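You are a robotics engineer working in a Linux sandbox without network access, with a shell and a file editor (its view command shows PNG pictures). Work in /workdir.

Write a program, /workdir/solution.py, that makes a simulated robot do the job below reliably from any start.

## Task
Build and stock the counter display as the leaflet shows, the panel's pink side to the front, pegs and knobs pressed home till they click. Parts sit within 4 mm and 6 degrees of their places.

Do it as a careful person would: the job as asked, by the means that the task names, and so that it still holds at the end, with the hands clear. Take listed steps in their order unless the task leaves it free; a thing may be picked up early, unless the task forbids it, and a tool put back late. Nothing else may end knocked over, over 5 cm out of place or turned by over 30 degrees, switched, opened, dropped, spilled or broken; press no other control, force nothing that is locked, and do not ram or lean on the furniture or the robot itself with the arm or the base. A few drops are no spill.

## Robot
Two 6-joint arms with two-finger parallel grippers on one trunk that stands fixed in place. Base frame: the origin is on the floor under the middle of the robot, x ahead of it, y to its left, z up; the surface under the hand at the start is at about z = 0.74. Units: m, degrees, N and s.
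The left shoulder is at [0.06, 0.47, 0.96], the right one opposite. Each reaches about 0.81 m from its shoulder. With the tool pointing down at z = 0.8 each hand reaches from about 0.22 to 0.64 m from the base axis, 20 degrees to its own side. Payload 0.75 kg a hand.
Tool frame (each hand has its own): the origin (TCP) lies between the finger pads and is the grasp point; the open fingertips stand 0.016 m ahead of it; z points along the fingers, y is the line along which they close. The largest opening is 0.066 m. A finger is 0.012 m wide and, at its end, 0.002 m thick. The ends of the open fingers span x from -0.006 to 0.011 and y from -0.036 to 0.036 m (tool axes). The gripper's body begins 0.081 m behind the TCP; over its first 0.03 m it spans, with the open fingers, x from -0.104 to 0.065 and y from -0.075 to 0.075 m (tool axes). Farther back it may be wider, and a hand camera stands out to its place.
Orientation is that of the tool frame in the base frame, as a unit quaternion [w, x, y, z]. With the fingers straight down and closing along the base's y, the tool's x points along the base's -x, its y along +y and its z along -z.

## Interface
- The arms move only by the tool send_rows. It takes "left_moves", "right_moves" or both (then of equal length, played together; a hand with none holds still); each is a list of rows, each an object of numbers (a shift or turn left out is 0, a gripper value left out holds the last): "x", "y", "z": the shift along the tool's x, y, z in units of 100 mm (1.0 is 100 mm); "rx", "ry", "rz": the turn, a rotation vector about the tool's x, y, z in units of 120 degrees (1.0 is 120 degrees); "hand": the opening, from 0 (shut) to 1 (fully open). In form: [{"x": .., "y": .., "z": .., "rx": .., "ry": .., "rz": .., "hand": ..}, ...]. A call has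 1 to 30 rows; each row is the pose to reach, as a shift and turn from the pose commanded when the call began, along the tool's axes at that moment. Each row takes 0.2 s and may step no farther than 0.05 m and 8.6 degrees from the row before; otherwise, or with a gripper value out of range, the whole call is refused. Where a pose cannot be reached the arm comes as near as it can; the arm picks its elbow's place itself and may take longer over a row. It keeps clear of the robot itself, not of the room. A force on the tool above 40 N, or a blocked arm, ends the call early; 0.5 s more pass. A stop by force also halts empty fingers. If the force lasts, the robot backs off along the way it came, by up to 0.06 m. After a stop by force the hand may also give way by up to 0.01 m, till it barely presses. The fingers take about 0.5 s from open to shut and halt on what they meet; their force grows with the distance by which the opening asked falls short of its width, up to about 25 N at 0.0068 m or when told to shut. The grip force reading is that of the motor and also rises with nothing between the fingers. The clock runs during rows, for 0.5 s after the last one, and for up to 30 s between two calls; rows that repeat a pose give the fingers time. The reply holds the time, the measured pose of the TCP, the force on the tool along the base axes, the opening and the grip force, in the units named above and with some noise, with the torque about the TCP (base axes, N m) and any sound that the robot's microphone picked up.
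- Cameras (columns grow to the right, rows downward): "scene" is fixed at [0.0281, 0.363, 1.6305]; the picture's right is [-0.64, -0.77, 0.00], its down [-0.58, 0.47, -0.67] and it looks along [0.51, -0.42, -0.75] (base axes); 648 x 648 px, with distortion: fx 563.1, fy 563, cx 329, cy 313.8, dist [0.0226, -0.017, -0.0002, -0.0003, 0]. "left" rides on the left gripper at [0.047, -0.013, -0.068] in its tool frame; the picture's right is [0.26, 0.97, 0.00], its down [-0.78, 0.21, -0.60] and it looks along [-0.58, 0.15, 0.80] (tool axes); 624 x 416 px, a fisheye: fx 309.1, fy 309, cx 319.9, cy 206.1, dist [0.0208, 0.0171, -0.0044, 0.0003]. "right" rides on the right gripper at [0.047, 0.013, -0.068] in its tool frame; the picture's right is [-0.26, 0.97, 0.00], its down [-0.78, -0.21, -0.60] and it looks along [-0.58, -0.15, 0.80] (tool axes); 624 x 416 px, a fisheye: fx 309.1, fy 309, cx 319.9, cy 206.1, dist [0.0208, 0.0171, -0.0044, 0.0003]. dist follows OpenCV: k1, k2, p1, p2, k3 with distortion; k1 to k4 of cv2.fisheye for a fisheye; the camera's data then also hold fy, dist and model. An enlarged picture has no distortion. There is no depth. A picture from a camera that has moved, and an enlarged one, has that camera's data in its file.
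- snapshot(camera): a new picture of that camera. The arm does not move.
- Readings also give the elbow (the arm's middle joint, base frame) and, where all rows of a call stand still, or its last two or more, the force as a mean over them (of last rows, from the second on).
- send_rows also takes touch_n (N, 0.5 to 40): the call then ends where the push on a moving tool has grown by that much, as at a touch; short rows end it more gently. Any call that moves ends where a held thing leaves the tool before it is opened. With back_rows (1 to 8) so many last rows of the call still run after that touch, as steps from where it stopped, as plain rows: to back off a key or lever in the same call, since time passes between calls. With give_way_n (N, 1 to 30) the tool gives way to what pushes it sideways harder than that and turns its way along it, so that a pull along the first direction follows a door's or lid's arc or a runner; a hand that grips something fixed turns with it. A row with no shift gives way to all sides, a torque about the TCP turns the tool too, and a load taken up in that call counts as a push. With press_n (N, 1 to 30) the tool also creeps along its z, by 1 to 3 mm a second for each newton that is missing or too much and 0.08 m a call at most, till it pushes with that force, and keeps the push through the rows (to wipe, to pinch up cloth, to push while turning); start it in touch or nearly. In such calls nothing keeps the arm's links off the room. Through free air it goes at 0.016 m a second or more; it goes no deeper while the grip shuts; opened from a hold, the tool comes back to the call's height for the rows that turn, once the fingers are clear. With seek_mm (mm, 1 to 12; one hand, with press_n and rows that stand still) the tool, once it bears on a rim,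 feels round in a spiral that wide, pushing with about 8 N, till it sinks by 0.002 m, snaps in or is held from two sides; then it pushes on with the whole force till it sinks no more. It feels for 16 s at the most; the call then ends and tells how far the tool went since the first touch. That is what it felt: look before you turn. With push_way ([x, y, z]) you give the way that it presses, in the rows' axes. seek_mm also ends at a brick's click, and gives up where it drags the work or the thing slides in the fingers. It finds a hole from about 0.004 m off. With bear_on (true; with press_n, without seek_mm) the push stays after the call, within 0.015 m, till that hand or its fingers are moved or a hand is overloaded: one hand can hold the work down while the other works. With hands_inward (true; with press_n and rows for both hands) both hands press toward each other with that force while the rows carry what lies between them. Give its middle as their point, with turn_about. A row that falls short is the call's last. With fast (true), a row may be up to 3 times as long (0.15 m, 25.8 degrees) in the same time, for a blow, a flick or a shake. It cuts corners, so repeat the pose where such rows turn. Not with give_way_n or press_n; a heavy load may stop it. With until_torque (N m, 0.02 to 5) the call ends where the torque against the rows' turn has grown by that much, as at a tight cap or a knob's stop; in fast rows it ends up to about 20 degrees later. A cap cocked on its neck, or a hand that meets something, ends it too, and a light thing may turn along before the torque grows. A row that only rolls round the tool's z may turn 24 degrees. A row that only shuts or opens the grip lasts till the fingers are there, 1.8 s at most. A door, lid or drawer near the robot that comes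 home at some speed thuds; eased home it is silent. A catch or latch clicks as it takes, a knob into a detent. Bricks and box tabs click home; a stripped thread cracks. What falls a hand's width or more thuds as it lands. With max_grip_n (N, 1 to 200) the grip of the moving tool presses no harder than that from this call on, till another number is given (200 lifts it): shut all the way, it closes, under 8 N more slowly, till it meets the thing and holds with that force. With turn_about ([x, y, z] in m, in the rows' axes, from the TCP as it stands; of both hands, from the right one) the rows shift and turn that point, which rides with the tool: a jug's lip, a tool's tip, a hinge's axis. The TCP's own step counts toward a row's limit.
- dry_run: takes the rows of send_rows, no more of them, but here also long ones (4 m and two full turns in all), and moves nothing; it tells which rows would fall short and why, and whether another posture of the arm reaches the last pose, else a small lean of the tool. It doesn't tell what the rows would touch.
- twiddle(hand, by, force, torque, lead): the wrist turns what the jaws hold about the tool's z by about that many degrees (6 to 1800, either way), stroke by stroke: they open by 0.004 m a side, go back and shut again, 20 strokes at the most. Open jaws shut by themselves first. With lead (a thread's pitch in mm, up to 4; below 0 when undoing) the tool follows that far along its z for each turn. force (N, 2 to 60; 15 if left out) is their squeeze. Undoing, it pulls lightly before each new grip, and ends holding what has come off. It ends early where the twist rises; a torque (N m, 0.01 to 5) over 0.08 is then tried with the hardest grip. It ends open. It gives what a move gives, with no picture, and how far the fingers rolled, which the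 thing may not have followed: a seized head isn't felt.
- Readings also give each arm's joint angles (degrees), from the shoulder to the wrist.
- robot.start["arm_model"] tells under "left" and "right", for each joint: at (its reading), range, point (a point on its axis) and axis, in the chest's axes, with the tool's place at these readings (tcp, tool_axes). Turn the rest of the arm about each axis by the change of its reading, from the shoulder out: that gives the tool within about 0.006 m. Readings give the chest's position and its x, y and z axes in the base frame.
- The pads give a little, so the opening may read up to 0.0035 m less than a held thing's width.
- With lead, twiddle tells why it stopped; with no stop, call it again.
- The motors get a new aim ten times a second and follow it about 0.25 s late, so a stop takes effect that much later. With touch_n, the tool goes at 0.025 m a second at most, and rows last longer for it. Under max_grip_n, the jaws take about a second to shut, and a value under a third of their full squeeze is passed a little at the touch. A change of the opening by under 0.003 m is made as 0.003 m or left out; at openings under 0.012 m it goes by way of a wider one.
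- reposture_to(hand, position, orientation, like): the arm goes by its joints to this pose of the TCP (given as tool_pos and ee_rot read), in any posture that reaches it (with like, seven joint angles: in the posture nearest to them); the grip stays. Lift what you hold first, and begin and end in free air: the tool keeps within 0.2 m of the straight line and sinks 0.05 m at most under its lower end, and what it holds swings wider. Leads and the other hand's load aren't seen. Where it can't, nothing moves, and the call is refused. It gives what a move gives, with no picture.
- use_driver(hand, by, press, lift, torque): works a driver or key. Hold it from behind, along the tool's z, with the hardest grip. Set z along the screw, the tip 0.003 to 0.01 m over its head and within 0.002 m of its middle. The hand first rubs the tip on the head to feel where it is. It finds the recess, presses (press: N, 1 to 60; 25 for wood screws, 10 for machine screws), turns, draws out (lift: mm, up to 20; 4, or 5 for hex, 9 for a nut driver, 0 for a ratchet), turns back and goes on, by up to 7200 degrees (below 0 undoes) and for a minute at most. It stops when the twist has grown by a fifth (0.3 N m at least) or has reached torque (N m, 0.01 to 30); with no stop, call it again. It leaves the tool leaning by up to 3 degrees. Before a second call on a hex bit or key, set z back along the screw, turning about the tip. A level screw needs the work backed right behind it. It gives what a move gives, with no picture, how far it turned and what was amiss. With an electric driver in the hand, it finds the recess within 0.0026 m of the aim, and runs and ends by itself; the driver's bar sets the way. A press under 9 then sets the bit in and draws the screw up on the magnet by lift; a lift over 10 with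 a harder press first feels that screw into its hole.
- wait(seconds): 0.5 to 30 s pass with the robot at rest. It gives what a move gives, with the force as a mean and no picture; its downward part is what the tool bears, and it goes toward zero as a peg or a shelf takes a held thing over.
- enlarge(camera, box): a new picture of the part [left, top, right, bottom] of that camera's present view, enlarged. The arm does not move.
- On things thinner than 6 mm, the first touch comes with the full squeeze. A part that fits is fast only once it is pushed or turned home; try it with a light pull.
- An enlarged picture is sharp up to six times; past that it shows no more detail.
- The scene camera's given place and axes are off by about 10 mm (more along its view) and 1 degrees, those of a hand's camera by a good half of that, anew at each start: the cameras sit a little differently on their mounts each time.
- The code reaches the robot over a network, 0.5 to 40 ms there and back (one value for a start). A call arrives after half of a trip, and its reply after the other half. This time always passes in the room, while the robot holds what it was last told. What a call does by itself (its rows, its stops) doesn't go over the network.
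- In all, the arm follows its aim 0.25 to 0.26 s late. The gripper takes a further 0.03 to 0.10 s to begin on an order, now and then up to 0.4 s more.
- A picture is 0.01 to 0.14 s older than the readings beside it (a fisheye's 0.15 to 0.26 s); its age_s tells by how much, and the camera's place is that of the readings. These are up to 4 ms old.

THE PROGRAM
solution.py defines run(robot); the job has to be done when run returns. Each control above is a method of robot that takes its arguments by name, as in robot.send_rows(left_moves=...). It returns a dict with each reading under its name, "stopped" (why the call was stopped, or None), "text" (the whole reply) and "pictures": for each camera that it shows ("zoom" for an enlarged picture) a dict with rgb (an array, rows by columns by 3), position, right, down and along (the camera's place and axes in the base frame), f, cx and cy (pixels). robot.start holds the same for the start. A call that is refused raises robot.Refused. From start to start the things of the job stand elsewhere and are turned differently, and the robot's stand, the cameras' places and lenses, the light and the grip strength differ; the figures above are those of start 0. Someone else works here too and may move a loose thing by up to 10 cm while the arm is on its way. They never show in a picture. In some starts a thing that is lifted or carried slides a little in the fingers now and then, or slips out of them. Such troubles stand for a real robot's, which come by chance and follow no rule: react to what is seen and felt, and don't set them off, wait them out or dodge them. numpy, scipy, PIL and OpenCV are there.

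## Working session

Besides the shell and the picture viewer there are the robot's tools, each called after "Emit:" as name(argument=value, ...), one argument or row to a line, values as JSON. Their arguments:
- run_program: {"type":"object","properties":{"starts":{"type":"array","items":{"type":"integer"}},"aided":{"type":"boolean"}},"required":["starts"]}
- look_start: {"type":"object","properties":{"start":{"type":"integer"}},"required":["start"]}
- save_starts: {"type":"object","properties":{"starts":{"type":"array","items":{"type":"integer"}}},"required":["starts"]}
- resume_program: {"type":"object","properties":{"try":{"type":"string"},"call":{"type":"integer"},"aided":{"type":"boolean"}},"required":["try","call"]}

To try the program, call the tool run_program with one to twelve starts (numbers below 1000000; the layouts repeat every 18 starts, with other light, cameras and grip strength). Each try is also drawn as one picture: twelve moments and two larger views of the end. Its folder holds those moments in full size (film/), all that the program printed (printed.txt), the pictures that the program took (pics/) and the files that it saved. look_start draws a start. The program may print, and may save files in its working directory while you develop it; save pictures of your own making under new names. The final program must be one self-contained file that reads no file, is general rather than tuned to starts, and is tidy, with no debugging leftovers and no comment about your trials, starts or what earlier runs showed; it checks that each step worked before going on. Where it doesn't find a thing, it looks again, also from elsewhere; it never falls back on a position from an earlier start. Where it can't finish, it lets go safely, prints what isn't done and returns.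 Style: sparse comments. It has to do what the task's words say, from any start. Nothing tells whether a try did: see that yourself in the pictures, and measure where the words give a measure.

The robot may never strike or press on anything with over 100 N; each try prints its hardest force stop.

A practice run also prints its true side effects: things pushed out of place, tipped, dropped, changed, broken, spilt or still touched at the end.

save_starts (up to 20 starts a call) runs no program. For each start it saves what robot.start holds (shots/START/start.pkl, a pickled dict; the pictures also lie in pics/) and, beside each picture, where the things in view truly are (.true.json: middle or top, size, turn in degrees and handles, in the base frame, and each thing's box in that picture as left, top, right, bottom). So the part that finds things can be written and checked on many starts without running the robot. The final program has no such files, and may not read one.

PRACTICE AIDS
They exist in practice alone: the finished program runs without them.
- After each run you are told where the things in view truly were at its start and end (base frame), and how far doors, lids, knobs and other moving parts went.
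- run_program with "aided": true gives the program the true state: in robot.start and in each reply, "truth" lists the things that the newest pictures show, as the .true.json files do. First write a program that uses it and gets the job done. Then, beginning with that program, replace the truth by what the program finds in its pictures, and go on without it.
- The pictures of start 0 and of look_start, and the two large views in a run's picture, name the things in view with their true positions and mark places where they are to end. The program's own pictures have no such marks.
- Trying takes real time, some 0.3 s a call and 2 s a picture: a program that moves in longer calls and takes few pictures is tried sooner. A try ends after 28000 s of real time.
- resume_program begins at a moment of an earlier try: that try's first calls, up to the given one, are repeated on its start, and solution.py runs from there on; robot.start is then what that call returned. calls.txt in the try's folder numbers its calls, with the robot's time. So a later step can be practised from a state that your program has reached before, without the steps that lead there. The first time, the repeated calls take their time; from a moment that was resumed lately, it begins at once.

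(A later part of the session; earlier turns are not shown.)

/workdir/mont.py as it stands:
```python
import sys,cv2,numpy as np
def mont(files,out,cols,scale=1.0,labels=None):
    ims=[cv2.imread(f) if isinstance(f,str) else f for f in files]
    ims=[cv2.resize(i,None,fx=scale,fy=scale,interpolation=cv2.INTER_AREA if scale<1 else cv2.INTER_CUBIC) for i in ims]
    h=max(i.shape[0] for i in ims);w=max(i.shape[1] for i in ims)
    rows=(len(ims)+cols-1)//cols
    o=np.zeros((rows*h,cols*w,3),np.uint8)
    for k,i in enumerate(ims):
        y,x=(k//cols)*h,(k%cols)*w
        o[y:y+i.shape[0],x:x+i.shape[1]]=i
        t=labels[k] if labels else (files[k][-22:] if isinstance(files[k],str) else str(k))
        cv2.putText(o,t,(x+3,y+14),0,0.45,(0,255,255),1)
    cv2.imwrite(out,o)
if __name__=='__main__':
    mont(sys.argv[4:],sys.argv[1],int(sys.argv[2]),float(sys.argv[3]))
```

Emit:
run_program(
  starts=[61,51,52,53,54,56,57,59,60,62,64,66],
)

```text
start 61: the program ran to its end; ended at 307 s after 141 calls; force stops 0; side effects: show base is still touched; picture: runs/069_start61/film.png
truly, at the start (base frame, m): display base middle [0.593, -0.125, 0.757], turned -93.0 degrees; grooved post middle [0.555, 0.28, 0.854], turned -180.0 degrees; grooved post middle [0.555, 0.21, 0.854], turned -180.0 degrees; pink peg panel middle [0.746, 0.2, 0.81], turned -90.0 degrees; header sign middle [0.695, 0.2, 0.769], turned -90.0 degrees; red hair tie card middle [0.625, -0.442, 0.784], turned -90.0 degrees; yellow hair tie card middle [0.565, -0.358, 0.784], turned -90.0 degrees; blue hair tie card middle [0.625, -0.358, 0.784], turned -90.0 degrees; purple hair tie card middle [0.565, -0.442, 0.784], turned -90.0 degrees; black elastics tub middle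 [0.414, -0.186, 0.761], turned -135.0 degrees; orange elastics tub middle [0.426, -0.077, 0.761], turned 47.0 degrees; green elastics tub middle [0.57, 0.105, 0.761], turned 68.0 degrees; pink post knob middle [0.457, 0.251, 0.76], turned -91.0 degrees; pink post knob middle [0.457, 0.197, 0.76], turned -93.0 degrees; display peg middle [0.466, -0.331, 0.761], turned -90.0 degrees; display peg middle [0.466, -0.377, 0.761], turned -90.0 degrees
truly, at the end (base frame, m): display base middle [0.551, -0.083, 0.757], turned -94.0 degrees; grooved post middle [0.555, 0.28, 0.854], turned -180.0 degrees; grooved post middle [0.555, 0.21, 0.854], turned -180.0 degrees; pink peg panel middle [0.746, 0.2, 0.81], turned -90.0 degrees; header sign middle [0.695, 0.2, 0.769], turned -90.0 degrees; red hair tie card middle [0.625, -0.442, 0.784], turned -90.0 degrees; yellow hair tie card middle [0.565, -0.358, 0.784], turned -90.0 degrees; blue hair tie card middle [0.625, -0.358, 0.784], turned -90.0 degrees; purple hair tie card middle [0.565, -0.442, 0.784], turned -90.0 degrees; black elastics tub middle [0.338, -0.344, 0.761], turned 93.0 degrees; orange elastics tub middle [0.263, -0.283, 0.761], turned 47.0 degrees; green elastics tub middle [0.46, 0.357, 0.761], turned -52.0 degrees; pink post knob middle [0.457, 0.251, 0.76], turned -91.0 degrees; pink post knob middle [0.378, 0.255, 0.752], turned -133.0 degrees; display peg middle [0.466, -0.331, 0.761], turned -90.0 degrees; display peg middle [0.466, -0.377, 0.761], turned -90.0 degrees
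FAILED placingthebase AttributeError: 'Arm' object has no attribute 'force'
False

start 51: the program ran to its end; ended at 191 s after 88 calls; force stops 0; side effects: show base is still touched; picture: runs/069_start51/film.png
truly, at the start (base frame, m): display base middle [0.585, -0.077, 0.757], turned -89.0 degrees; grooved post middle [0.555, 0.28, 0.854], turned -180.0 degrees; grooved post middle [0.555, 0.21, 0.854], turned -180.0 degrees; pink peg panel middle [0.746, 0.2, 0.81], turned -90.0 degrees; header sign middle [0.695, 0.2, 0.769], turned -90.0 degrees; red hair tie card middle [0.625, -0.442, 0.784], turned -90.0 degrees; yellow hair tie card middle [0.565, -0.358, 0.784], turned -90.0 degrees; blue hair tie card middle [0.625, -0.358, 0.784], turned -90.0 degrees; purple hair tie card middle [0.565, -0.442, 0.784], turned -90.0 degrees; black elastics tub middle [0.37, 0.037, 0.761], turned -49.0 degrees; orange elastics tub middle [0.366, -0.358, 0.761], turned 14.0 degrees; green elastics tub middle [0.373, -0.049, 0.761], turned 169.0 degrees; pink post knob middle [0.45, 0.326, 0.752], turned 81.0 degrees; pink post knob middle [0.443, 0.246, 0.76], turned -62.0 degrees; display peg middle [0.466, -0.331, 0.761], turned -90.0 degrees; display peg middle [0.466, -0.377, 0.761], turned -90.0 degrees
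truly, at the end (base frame, m): display base middle [0.54, -0.087, 0.757], turned -99.0 degrees; grooved post middle [0.555, 0.28, 0.854], turned -180.0 degrees; grooved post middle [0.555, 0.21, 0.854], turned -180.0 degrees; pink peg panel middle [0.746, 0.2, 0.81], turned -90.0 degrees; header sign middle [0.695, 0.2, 0.769], turned -90.0 degrees; red hair tie card middle [0.625, -0.442, 0.784], turned -90.0 degrees; yellow hair tie card middle [0.565, -0.358, 0.784], turned -90.0 degrees; blue hair tie card middle [0.625, -0.358, 0.784], turned -90.0 degrees; purple hair tie card middle [0.565, -0.442, 0.784], turned -90.0 degrees; black elastics tub middle [0.354, 0.259, 0.761], turned -1.0 degrees; orange elastics tub middle [0.366, -0.358, 0.761], turned 14.0 degrees; green elastics tub middle [0.254, -0.298, 0.761], turned 146.0 degrees; pink post knob middle [0.45, 0.326, 0.752], turned 81.0 degrees; pink post knob middle [0.443, 0.246, 0.76], turned -62.0 degrees; display peg middle [0.466, -0.331, 0.761], turned -90.0 degrees; display peg middle [0.466, -0.377, 0.761], turned -90.0 degrees
FAILED placingthebase AttributeError: 'Arm' object has no attribute 'force'
False

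start 52: the program ran to its end; ended at 264 s after 120 calls; force stops 0; side effects: show base is still touched; picture: runs/069_start52/film.png
truly, at the start (base frame, m): display base middle [0.557, -0.015, 0.757], turned -89.0 degrees; grooved post middle [0.555, 0.33, 0.854], turned -180.0 degrees; grooved post middle [0.555, 0.26, 0.854], turned -180.0 degrees; pink peg panel middle [0.746, 0.25, 0.81], turned -90.0 degrees; header sign middle [0.695, 0.25, 0.769], turned -90.0 degrees; red hair tie card middle [0.625, -0.392, 0.784], turned -90.0 degrees; yellow hair tie card middle [0.565, -0.308, 0.784], turned -90.0 degrees; blue hair tie card middle [0.625, -0.308, 0.784], turned -90.0 degrees; purple hair tie card middle [0.565, -0.392, 0.784], turned -90.0 degrees; black elastics tub middle [0.428, 0.07, 0.761], turned -54.0 degrees; orange elastics tub middle [0.351, 0.0, 0.761], turned 4.0 degrees; green elastics tub middle [0.345, -0.297, 0.761], turned -43.0 degrees; pink post knob middle [0.446, 0.381, 0.752], turned -178.0 degrees; pink post knob middle [0.456, 0.18, 0.752], turned -132.0 degrees; display peg middle [0.466, -0.281, 0.761], turned -90.0 degrees; display peg middle [0.466, -0.327, 0.761], turned -90.0 degrees
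truly, at the end (base frame, m): display base middle [0.507, -0.026, 0.757], turned -70.0 degrees; grooved post middle [0.555, 0.33, 0.854], turned -180.0 degrees; grooved post middle [0.555, 0.26, 0.854], turned -180.0 degrees; pink peg panel middle [0.746, 0.25, 0.81], turned -90.0 degrees; header sign middle [0.695, 0.25, 0.769], turned -90.0 degrees; red hair tie card middle [0.625, -0.392, 0.784], turned -90.0 degrees; yellow hair tie card middle [0.565, -0.308, 0.784], turned -90.0 degrees; blue hair tie card middle [0.625, -0.308, 0.784], turned -90.0 degrees; purple hair tie card middle [0.565, -0.392, 0.784], turned -90.0 degrees; black elastics tub middle [0.376, 0.26, 0.761], turned 144.0 degrees; orange elastics tub middle [0.253, 0.339, 0.761], turned -79.0 degrees; green elastics tub middle [0.345, -0.297, 0.761], turned -43.0 degrees; pink post knob middle [0.446, 0.381, 0.752], turned -178.0 degrees; display peg middle [0.466, -0.281, 0.761], turned -90.0 degrees; display peg middle [0.466, -0.327, 0.761], turned -90.0 degrees; display peg middle [0.466, -0.373, 0.761], turned -90.0 degrees
FAILED placingthebase AttributeError: 'Arm' object has no attribute 'force'
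False

start 53: the program ran to its end; ended at 274 s after 116 calls; force stops 0; side effects: show base is still touched; picture: runs/069_start53/film.png
truly, at the start (base frame, m): display base middle [0.581, -0.085, 0.757], turned -90.0 degrees; grooved post middle [0.555, 0.28, 0.854], turned -180.0 degrees; grooved post middle [0.555, 0.21, 0.854], turned -180.0 degrees; pink peg panel middle [0.746, 0.2, 0.81], turned -90.0 degrees; header sign middle [0.695, 0.2, 0.769], turned -90.0 degrees; red hair tie card middle [0.625, -0.442, 0.784], turned -90.0 degrees; yellow hair tie card middle [0.565, -0.358, 0.784], turned -90.0 degrees; blue hair tie card middle [0.625, -0.358, 0.784], turned -90.0 degrees; purple hair tie card middle [0.565, -0.442, 0.784], turned -90.0 degrees; black elastics tub middle [0.723, -0.232, 0.761], turned -128.0 degrees; orange elastics tub middle [0.36, -0.067, 0.761], turned -84.0 degrees; green elastics tub middle [0.376, 0.312, 0.761], turned 134.0 degrees; pink post knob middle [0.46, 0.248, 0.76], turned -90.0 degrees; pink post knob middle [0.444, 0.077, 0.752], turned 52.0 degrees; display peg middle [0.466, -0.331, 0.761], turned -90.0 degrees; display peg middle [0.466, -0.377, 0.761], turned -90.0 degrees
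truly, at the end (base frame, m): display base middle [0.452, -0.061, 0.757], turned -72.0 degrees; grooved post middle [0.555, 0.28, 0.854], turned -180.0 degrees; grooved post middle [0.555, 0.21, 0.854], turned -180.0 degrees; pink peg panel middle [0.746, 0.2, 0.81], turned -90.0 degrees; header sign middle [0.695, 0.2, 0.769], turned -90.0 degrees; red hair tie card middle [0.625, -0.442, 0.784], turned -90.0 degrees; yellow hair tie card middle [0.565, -0.358, 0.784], turned -90.0 degrees; blue hair tie card middle [0.625, -0.358, 0.784], turned -90.0 degrees; purple hair tie card middle [0.565, -0.442, 0.784], turned -90.0 degrees; black elastics tub middle [0.723, -0.232, 0.761], turned -128.0 degrees; orange elastics tub middle [0.277, -0.283, 0.761], turned 83.0 degrees; green elastics tub middle [0.376, 0.312, 0.761], turned 134.0 degrees; pink post knob middle [0.46, 0.248, 0.76], turned -90.0 degrees; pink post knob middle [0.299, 0.257, 0.752], turned -141.0 degrees; display peg middle [0.466, -0.331, 0.761], turned -90.0 degrees; display peg middle [0.466, -0.377, 0.761], turned -90.0 degrees
FAILED placingthebase AttributeError: 'Arm' object has no attribute 'force'
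False

start 54: the program ran to its end; ended at 290 s after 120 calls; force stops 0; side effects: show base is still touched; picture: runs/069_start54/film.png
truly, at the start (base frame, m): display base middle [0.605, -0.134, 0.757], turned -91.0 degrees; grooved post middle [0.555, 0.28, 0.854], turned -180.0 degrees; grooved post middle [0.555, 0.21, 0.854], turned -180.0 degrees; pink peg panel middle [0.746, 0.2, 0.81], turned -90.0 degrees; header sign middle [0.695, 0.2, 0.769], turned -90.0 degrees; red hair tie card middle [0.625, -0.442, 0.784], turned -90.0 degrees; yellow hair tie card middle [0.565, -0.358, 0.784], turned -90.0 degrees; blue hair tie card middle [0.625, -0.358, 0.784], turned -90.0 degrees; purple hair tie card middle [0.565, -0.442, 0.784], turned -90.0 degrees; black elastics tub middle [0.466, 0.053, 0.761], turned 86.0 degrees; orange elastics tub middle [0.322, -0.303, 0.761], turned 94.0 degrees; green elastics tub middle [0.43, -0.168, 0.761], turned 79.0 degrees; pink post knob middle [0.505, 0.294, 0.752], turned -87.0 degrees; pink post knob middle [0.532, 0.142, 0.754], turned 82.0 degrees; display peg middle [0.466, -0.331, 0.761], turned -90.0 degrees; display peg middle [0.466, -0.377, 0.761], turned -90.0 degrees
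truly, at the end (base frame, m): display base middle [0.559, -0.089, 0.757], turned -91.0 degrees; grooved post middle [0.555, 0.28, 0.854], turned -180.0 degrees; grooved post middle [0.555, 0.21, 0.854], turned -180.0 degrees; pink peg panel middle [0.746, 0.2, 0.81], turned -90.0 degrees; header sign middle [0.695, 0.2, 0.769], turned -90.0 degrees; red hair tie card middle [0.625, -0.442, 0.784], turned -90.0 degrees; yellow hair tie card middle [0.565, -0.358, 0.784], turned -90.0 degrees; blue hair tie card middle [0.625, -0.358, 0.784], turned -90.0 degrees; purple hair tie card middle [0.565, -0.442, 0.784], turned -90.0 degrees; black elastics tub middle [0.371, 0.265, 0.761], turned -70.0 degrees; orange elastics tub middle [0.322, -0.303, 0.761], turned 94.0 degrees; green elastics tub middle [0.261, -0.358, 0.761], turned 49.0 degrees; pink post knob middle [0.506, 0.294, 0.752], turned -89.0 degrees; pink post knob middle [0.45, 0.365, 0.752], turned -125.0 degrees; display peg middle [0.466, -0.331, 0.761], turned -90.0 degrees; display peg middle [0.466, -0.377, 0.761], turned -90.0 degrees
FAILED placingthebase AttributeError: 'Arm' object has no attribute 'force'
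False

start 56: the program ran to its end; ended at 306 s after 129 calls; force stops 0; side effects: show base is still touched; picture: runs/069_start56/film.png
truly, at the start (base frame, m): display base middle [0.587, -0.096, 0.757], turned 92.0 degrees; grooved post middle [0.555, 0.28, 0.854], turned -180.0 degrees; grooved post middle [0.555, 0.21, 0.854], turned -180.0 degrees; pink peg panel middle [0.746, 0.2, 0.81], turned -90.0 degrees; header sign middle [0.695, 0.2, 0.769], turned -90.0 degrees; red hair tie card middle [0.625, -0.442, 0.784], turned -90.0 degrees; yellow hair tie card middle [0.565, -0.358, 0.784], turned -90.0 degrees; blue hair tie card middle [0.625, -0.358, 0.784], turned -90.0 degrees; purple hair tie card middle [0.565, -0.442, 0.784], turned -90.0 degrees; black elastics tub middle [0.367, -0.21, 0.761], turned 113.0 degrees; orange elastics tub middle [0.333, -0.005, 0.761], turned -173.0 degrees; green elastics tub middle [0.455, 0.006, 0.761], turned -105.0 degrees; pink post knob middle [0.461, 0.35, 0.752], turned -140.0 degrees; pink post knob middle [0.457, 0.2, 0.76], turned -107.0 degrees; display peg middle [0.466, -0.331, 0.761], turned -90.0 degrees; display peg middle [0.466, -0.377, 0.761], turned -90.0 degrees
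truly, at the end (base frame, m): display base middle [0.555, -0.092, 0.757], turned 84.0 degrees; grooved post middle [0.555, 0.28, 0.854], turned -180.0 degrees; grooved post middle [0.555, 0.21, 0.854], turned -180.0 degrees; pink peg panel middle [0.746, 0.2, 0.81], turned -90.0 degrees; header sign middle [0.695, 0.2, 0.769], turned -90.0 degrees; red hair tie card middle [0.625, -0.442, 0.784], turned -90.0 degrees; yellow hair tie card middle [0.565, -0.358, 0.784], turned -90.0 degrees; blue hair tie card middle [0.625, -0.358, 0.784], turned -90.0 degrees; purple hair tie card middle [0.565, -0.442, 0.784], turned -90.0 degrees; black elastics tub middle [0.342, -0.383, 0.761], turned -150.0 degrees; orange elastics tub middle [0.302, 0.256, 0.761], turned -132.0 degrees; green elastics tub middle [0.262, -0.424, 0.761], turned 92.0 degrees; pink post knob middle [0.461, 0.35, 0.752], turned -140.0 degrees; pink post knob middle [0.382, 0.255, 0.752], turned 73.0 degrees; display peg middle [0.466, -0.331, 0.761], turned -90.0 degrees; display peg middle [0.466, -0.377, 0.761], turned -90.0 degrees
FAILED placingthebase AttributeError: 'Arm' object has no attribute 'force'
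False

start 57: the program ran to its end; ended at 314 s after 143 calls; force stops 0; side effects: show base is still touched; picture: runs/069_start57/film.png
truly, at the start (base frame, m): display base middle [0.566, -0.106, 0.757], turned -87.0 degrees; grooved post middle [0.555, 0.28, 0.854], turned -180.0 degrees; grooved post middle [0.555, 0.21, 0.854], turned -180.0 degrees; pink peg panel middle [0.746, 0.2, 0.81], turned -90.0 degrees; header sign middle [0.695, 0.2, 0.769], turned -90.0 degrees; red hair tie card middle [0.625, -0.442, 0.784], turned -90.0 degrees; yellow hair tie card middle [0.565, -0.358, 0.784], turned -90.0 degrees; blue hair tie card middle [0.625, -0.358, 0.784], turned -90.0 degrees; purple hair tie card middle [0.565, -0.442, 0.784], turned -90.0 degrees; black elastics tub middle [0.41, -0.153, 0.761], turned 78.0 degrees; orange elastics tub middle [0.589, 0.129, 0.761], turned -105.0 degrees; green elastics tub middle [0.328, -0.154, 0.761], turned -139.0 degrees; pink post knob middle [0.46, 0.248, 0.76], turned -90.0 degrees; pink post knob middle [0.361, 0.002, 0.752], turned 44.0 degrees; display peg middle [0.466, -0.331, 0.761], turned -90.0 degrees; display peg middle [0.466, -0.377, 0.761], turned -90.0 degrees
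truly, at the end (base frame, m): display base middle [0.516, -0.067, 0.757], turned -86.0 degrees; grooved post middle [0.555, 0.28, 0.854], turned -180.0 degrees; grooved post middle [0.555, 0.21, 0.854], turned -180.0 degrees; pink peg panel middle [0.746, 0.2, 0.81], turned -90.0 degrees; header sign middle [0.695, 0.2, 0.769], turned -90.0 degrees; red hair tie card middle [0.625, -0.442, 0.784], turned -90.0 degrees; yellow hair tie card middle [0.565, -0.358, 0.784], turned -90.0 degrees; blue hair tie card middle [0.625, -0.358, 0.784], turned -90.0 degrees; purple hair tie card middle [0.565, -0.442, 0.784], turned -90.0 degrees; black elastics tub middle [0.269, -0.36, 0.761], turned -96.0 degrees; orange elastics tub middle [0.383, 0.256, 0.761], turned 112.0 degrees; green elastics tub middle [0.288, -0.281, 0.761], turned -115.0 degrees; pink post knob middle [0.46, 0.248, 0.76], turned -90.0 degrees; pink post knob middle [0.283, 0.259, 0.752], turned -124.0 degrees; display peg middle [0.466, -0.331, 0.761], turned -90.0 degrees; display peg middle [0.466, -0.377, 0.761], turned -90.0 degrees
FAILED placingthebase AttributeError: 'Arm' object has no attribute 'force'
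False

start 59: the program ran to its end; ended at 266 s after 123 calls; force stops 0; side effects: show base is still touched; picture: runs/069_start59/film.png
truly, at the start (base frame, m): display base middle [0.585, -0.051, 0.757], turned -91.0 degrees; grooved post middle [0.555, 0.28, 0.854], turned -180.0 degrees; grooved post middle [0.555, 0.21, 0.854], turned -180.0 degrees; pink peg panel middle [0.746, 0.2, 0.81], turned -90.0 degrees; header sign middle [0.695, 0.2, 0.769], turned -90.0 degrees; red hair tie card middle [0.625, -0.442, 0.784], turned -90.0 degrees; yellow hair tie card middle [0.565, -0.358, 0.784], turned -90.0 degrees; blue hair tie card middle [0.625, -0.358, 0.784], turned -90.0 degrees; purple hair tie card middle [0.565, -0.442, 0.784], turned -90.0 degrees; black elastics tub middle [0.337, 0.014, 0.761], turned 135.0 degrees; orange elastics tub middle [0.682, -0.354, 0.761], turned 120.0 degrees; green elastics tub middle [0.339, 0.194, 0.761], turned 75.0 degrees; pink post knob middle [0.444, 0.238, 0.76], turned 45.0 degrees; pink post knob middle [0.416, 0.014, 0.752], turned 173.0 degrees; display peg middle [0.466, -0.331, 0.761], turned -90.0 degrees; display peg middle [0.466, -0.377, 0.761], turned -90.0 degrees
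truly, at the end (base frame, m): display base middle [0.538, -0.089, 0.757], turned -93.0 degrees; grooved post middle [0.555, 0.28, 0.854], turned -180.0 degrees; grooved post middle [0.555, 0.21, 0.854], turned -180.0 degrees; pink peg panel middle [0.746, 0.2, 0.81], turned -90.0 degrees; header sign middle [0.695, 0.2, 0.769], turned -90.0 degrees; red hair tie card middle [0.625, -0.442, 0.784], turned -90.0 degrees; yellow hair tie card middle [0.565, -0.358, 0.784], turned -90.0 degrees; blue hair tie card middle [0.625, -0.358, 0.784], turned -90.0 degrees; purple hair tie card middle [0.565, -0.442, 0.784], turned -90.0 degrees; black elastics tub middle [0.381, 0.358, 0.761], turned 177.0 degrees; orange elastics tub middle [0.682, -0.354, 0.761], turned 120.0 degrees; green elastics tub middle [0.301, 0.258, 0.761], turned 76.0 degrees; pink post knob middle [0.444, 0.238, 0.76], turned 45.0 degrees; pink post knob middle [0.382, 0.278, 0.752], turned -7.0 degrees; display peg middle [0.466, -0.331, 0.761], turned -90.0 degrees; display peg middle [0.466, -0.377, 0.761], turned -90.0 degrees
FAILED placingthebase AttributeError: 'Arm' object has no attribute 'force'
False

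start 60: the program ran to its end; ended at 306 s after 133 calls; force stops 0; side effects: show base is still touched; picture: runs/069_start60/film.png
truly, at the start (base frame, m): display base middle [0.577, -0.071, 0.757], turned 90.0 degrees; grooved post middle [0.555, 0.28, 0.854], turned -180.0 degrees; grooved post middle [0.555, 0.21, 0.854], turned -180.0 degrees; pink peg panel middle [0.746, 0.2, 0.81], turned -90.0 degrees; header sign middle [0.695, 0.2, 0.769], turned -90.0 degrees; red hair tie card middle [0.625, -0.442, 0.784], turned -90.0 degrees; yellow hair tie card middle [0.565, -0.358, 0.784], turned -90.0 degrees; blue hair tie card middle [0.625, -0.358, 0.784], turned -90.0 degrees; purple hair tie card middle [0.565, -0.442, 0.784], turned -90.0 degrees; black elastics tub middle [0.393, 0.206, 0.761], turned 9.0 degrees; orange elastics tub middle [0.376, -0.051, 0.761], turned 50.0 degrees; green elastics tub middle [0.393, 0.124, 0.761], turned -21.0 degrees; pink post knob middle [0.46, 0.248, 0.76], turned -90.0 degrees; pink post knob middle [0.427, 0.019, 0.752], turned 119.0 degrees; display peg middle [0.466, -0.331, 0.761], turned -90.0 degrees; display peg middle [0.466, -0.377, 0.761], turned -90.0 degrees
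truly, at the end (base frame, m): display base middle [0.525, -0.096, 0.757], turned 70.0 degrees; grooved post middle [0.555, 0.28, 0.854], turned -180.0 degrees; grooved post middle [0.555, 0.21, 0.854], turned -180.0 degrees; pink peg panel middle [0.746, 0.2, 0.81], turned -90.0 degrees; header sign middle [0.695, 0.2, 0.769], turned -90.0 degrees; red hair tie card middle [0.625, -0.442, 0.784], turned -90.0 degrees; yellow hair tie card middle [0.565, -0.358, 0.784], turned -90.0 degrees; blue hair tie card middle [0.625, -0.358, 0.784], turned -90.0 degrees; purple hair tie card middle [0.565, -0.442, 0.784], turned -90.0 degrees; black elastics tub middle [0.3, 0.337, 0.761], turned 153.0 degrees; orange elastics tub middle [0.342, -0.382, 0.761], turned 134.0 degrees; green elastics tub middle [0.383, 0.316, 0.761], turned 100.0 degrees; pink post knob middle [0.46, 0.248, 0.76], turned -90.0 degrees; pink post knob middle [0.32, 0.257, 0.752], turned 149.0 degrees; display peg middle [0.466, -0.331, 0.761], turned -90.0 degrees; display peg middle [0.466, -0.377, 0.761], turned -90.0 degrees
FAILED placingthebase AttributeError: 'Arm' object has no attribute 'force'
False

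start 62: the program ran to its end; ended at 213 s after 93 calls; force stops 0; side effects: show base is still touched; picture: runs/069_start62/film.png
truly, at the start (base frame, m): display base middle [0.581, -0.136, 0.757], turned -88.0 degrees; grooved post middle [0.555, 0.28, 0.854], turned -180.0 degrees; grooved post middle [0.555, 0.21, 0.854], turned -180.0 degrees; pink peg panel middle [0.746, 0.2, 0.81], turned -90.0 degrees; header sign middle [0.695, 0.2, 0.769], turned -90.0 degrees; red hair tie card middle [0.625, -0.442, 0.784], turned -90.0 degrees; yellow hair tie card middle [0.565, -0.358, 0.784], turned -90.0 degrees; blue hair tie card middle [0.625, -0.358, 0.784], turned -90.0 degrees; purple hair tie card middle [0.565, -0.442, 0.784], turned -90.0 degrees; black elastics tub middle [0.612, 0.084, 0.761], turned -1.0 degrees; orange elastics tub middle [0.452, -0.024, 0.761], turned -113.0 degrees; green elastics tub middle [0.398, 0.326, 0.761], turned -108.0 degrees; pink post knob middle [0.45, 0.242, 0.76], turned -169.0 degrees; pink post knob middle [0.455, 0.185, 0.76], turned -163.0 degrees; display peg middle [0.466, -0.331, 0.761], turned -90.0 degrees; display peg middle [0.466, -0.377, 0.761], turned -90.0 degrees
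truly, at the end (base frame, m): display base middle [0.53, -0.093, 0.757], turned -89.0 degrees; grooved post middle [0.555, 0.28, 0.854], turned -180.0 degrees; grooved post middle [0.555, 0.21, 0.854], turned -180.0 degrees; pink peg panel middle [0.746, 0.2, 0.81], turned -90.0 degrees; header sign middle [0.695, 0.2, 0.769], turned -90.0 degrees; red hair tie card middle [0.625, -0.442, 0.784], turned -90.0 degrees; yellow hair tie card middle [0.565, -0.358, 0.784], turned -90.0 degrees; blue hair tie card middle [0.625, -0.358, 0.784], turned -90.0 degrees; purple hair tie card middle [0.565, -0.442, 0.784], turned -90.0 degrees; black elastics tub middle [0.333, 0.256, 0.761], turned 71.0 degrees; orange elastics tub middle [0.278, -0.279, 0.761], turned 7.0 degrees; green elastics tub middle [0.398, 0.326, 0.761], turned -108.0 degrees; pink post knob middle [0.45, 0.242, 0.76], turned -169.0 degrees; pink post knob middle [0.455, 0.185, 0.76], turned -163.0 degrees; display peg middle [0.466, -0.331, 0.761], turned -90.0 degrees; display peg middle [0.466, -0.377, 0.761], turned -90.0 degrees
FAILED placingthebase AttributeError: 'Arm' object has no attribute 'force'
False

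start 64: the program ran to its end; ended at 263 s after 122 calls; force stops 0; side effects: show base is still touched; picture: runs/069_start64/film.png
truly, at the start (base frame, m): display base middle [0.531, -0.116, 0.757], turned 85.0 degrees; grooved post middle [0.555, 0.28, 0.854], turned -180.0 degrees; grooved post middle [0.555, 0.21, 0.854], turned -180.0 degrees; pink peg panel middle [0.746, 0.2, 0.81], turned -90.0 degrees; header sign middle [0.695, 0.2, 0.769], turned -90.0 degrees; red hair tie card middle [0.625, -0.442, 0.784], turned -90.0 degrees; yellow hair tie card middle [0.565, -0.358, 0.784], turned -90.0 degrees; blue hair tie card middle [0.625, -0.358, 0.784], turned -90.0 degrees; purple hair tie card middle [0.565, -0.442, 0.784], turned -90.0 degrees; black elastics tub middle [0.36, -0.265, 0.761], turned -139.0 degrees; orange elastics tub middle [0.381, -0.408, 0.761], turned 151.0 degrees; green elastics tub middle [0.398, 0.005, 0.761], turned 162.0 degrees; pink post knob middle [0.46, 0.248, 0.76], turned -90.0 degrees; pink post knob middle [0.327, 0.016, 0.752], turned -31.0 degrees; display peg middle [0.466, -0.331, 0.761], turned -90.0 degrees; display peg middle [0.466, -0.377, 0.761], turned -90.0 degrees
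truly, at the end (base frame, m): display base middle [0.476, -0.093, 0.757], turned 66.0 degrees; grooved post middle [0.555, 0.28, 0.854], turned -180.0 degrees; grooved post middle [0.555, 0.21, 0.854], turned -180.0 degrees; pink peg panel middle [0.746, 0.2, 0.81], turned -90.0 degrees; header sign middle [0.695, 0.2, 0.769], turned -90.0 degrees; red hair tie card middle [0.625, -0.442, 0.784], turned -90.0 degrees; yellow hair tie card middle [0.565, -0.358, 0.784], turned -90.0 degrees; blue hair tie card middle [0.625, -0.358, 0.784], turned -90.0 degrees; purple hair tie card middle [0.565, -0.442, 0.784], turned -90.0 degrees; black elastics tub middle [0.305, -0.359, 0.761], turned -91.0 degrees; orange elastics tub middle [0.381, -0.408, 0.761], turned 151.0 degrees; green elastics tub middle [0.38, 0.302, 0.761], turned 65.0 degrees; pink post knob middle [0.46, 0.248, 0.76], turned -90.0 degrees; pink post knob middle [0.3, 0.26, 0.752], turned -139.0 degrees; display peg middle [0.466, -0.331, 0.761], turned -90.0 degrees; display peg middle [0.466, -0.377, 0.761], turned -90.0 degrees
FAILED placingthebase AttributeError: 'Arm' object has no attribute 'force'
False

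start 66: the program ran to its end; ended at 374 s after 163 calls; force stops 0; side effects: show base is still touched; picture: runs/069_start66/film.png
truly, at the start (base frame, m): display base middle [0.605, -0.123, 0.757], turned -84.0 degrees; grooved post middle [0.555, 0.28, 0.854], turned -180.0 degrees; grooved post middle [0.555, 0.21, 0.854], turned -180.0 degrees; pink peg panel middle [0.746, 0.2, 0.81], turned -90.0 degrees; header sign middle [0.695, 0.2, 0.769], turned -90.0 degrees; red hair tie card middle [0.625, -0.442, 0.784], turned -90.0 degrees; yellow hair tie card middle [0.565, -0.358, 0.784], turned -90.0 degrees; blue hair tie card middle [0.625, -0.358, 0.784], turned -90.0 degrees; purple hair tie card middle [0.565, -0.442, 0.784], turned -90.0 degrees; black elastics tub middle [0.421, -0.162, 0.761], turned 88.0 degrees; orange elastics tub middle [0.455, -0.254, 0.761], turned -89.0 degrees; green elastics tub middle [0.296, -0.088, 0.761], turned -178.0 degrees; pink post knob middle [0.348, 0.212, 0.752], turned 81.0 degrees; pink post knob middle [0.459, 0.197, 0.76], turned -94.0 degrees; display peg middle [0.466, -0.331, 0.761], turned -90.0 degrees; display peg middle [0.466, -0.377, 0.761], turned -90.0 degrees
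truly, at the end (base frame, m): display base middle [0.563, -0.081, 0.757], turned -85.0 degrees; grooved post middle [0.555, 0.28, 0.854], turned -180.0 degrees; grooved post middle [0.555, 0.21, 0.854], turned -180.0 degrees; pink peg panel middle [0.746, 0.2, 0.81], turned -90.0 degrees; header sign middle [0.695, 0.2, 0.769], turned -90.0 degrees; red hair tie card middle [0.625, -0.442, 0.784], turned -90.0 degrees; yellow hair tie card middle [0.565, -0.358, 0.784], turned -90.0 degrees; blue hair tie card middle [0.625, -0.358, 0.784], turned -90.0 degrees; purple hair tie card middle [0.565, -0.442, 0.784], turned -90.0 degrees; black elastics tub middle [0.259, -0.28, 0.761], turned 4.0 degrees; orange elastics tub middle [0.34, -0.362, 0.761], turned 174.0 degrees; green elastics tub middle [0.259, -0.382, 0.761], turned 79.0 degrees; pink post knob middle [0.301, 0.258, 0.752], turned -158.0 degrees; pink post knob middle [0.382, 0.277, 0.752], turned -123.0 degrees; display peg middle [0.466, -0.331, 0.761], turned -90.0 degrees; display peg middle [0.466, -0.377, 0.761], turned -90.0 degrees
FAILED placingthebase AttributeError: 'Arm' object has no attribute 'force'
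False
```

```bash
cd /workdir; grep -n "arm.force" src/*.py dev/harness.py dev/log.py dev/lib.py; cat solution.py; wc -l src/*.py
```

```text
src/10_base.py:232:            print("LEG", went, seen, np.round((self.base_state() - aimed)[:2] / MM), round(wrap(self.base_state() - aimed)[2] / DEG, 1), np.round(slid / [MM, MM, DEG], 1), arm.width, arm.force)
import sys; sys.path.insert(0,'/workdir/dev')
from harness import *
def run(robot):
    w=begin(robot,Builder);lib.TRIES=5
    print(steps(w,w.steps()))
   288 src/01_math.py
   119 src/02_parts.py
   228 src/03_vision.py
    95 src/04_belief.py
   161 src/05_arm.py
   278 src/06_motion.py
   213 src/07_looking.py
   291 src/08_finding.py
   180 src/09_handling.py
   263 src/10_base.py
   274 src/11_mating.py
   389 src/12_build.py
  2779 total
```

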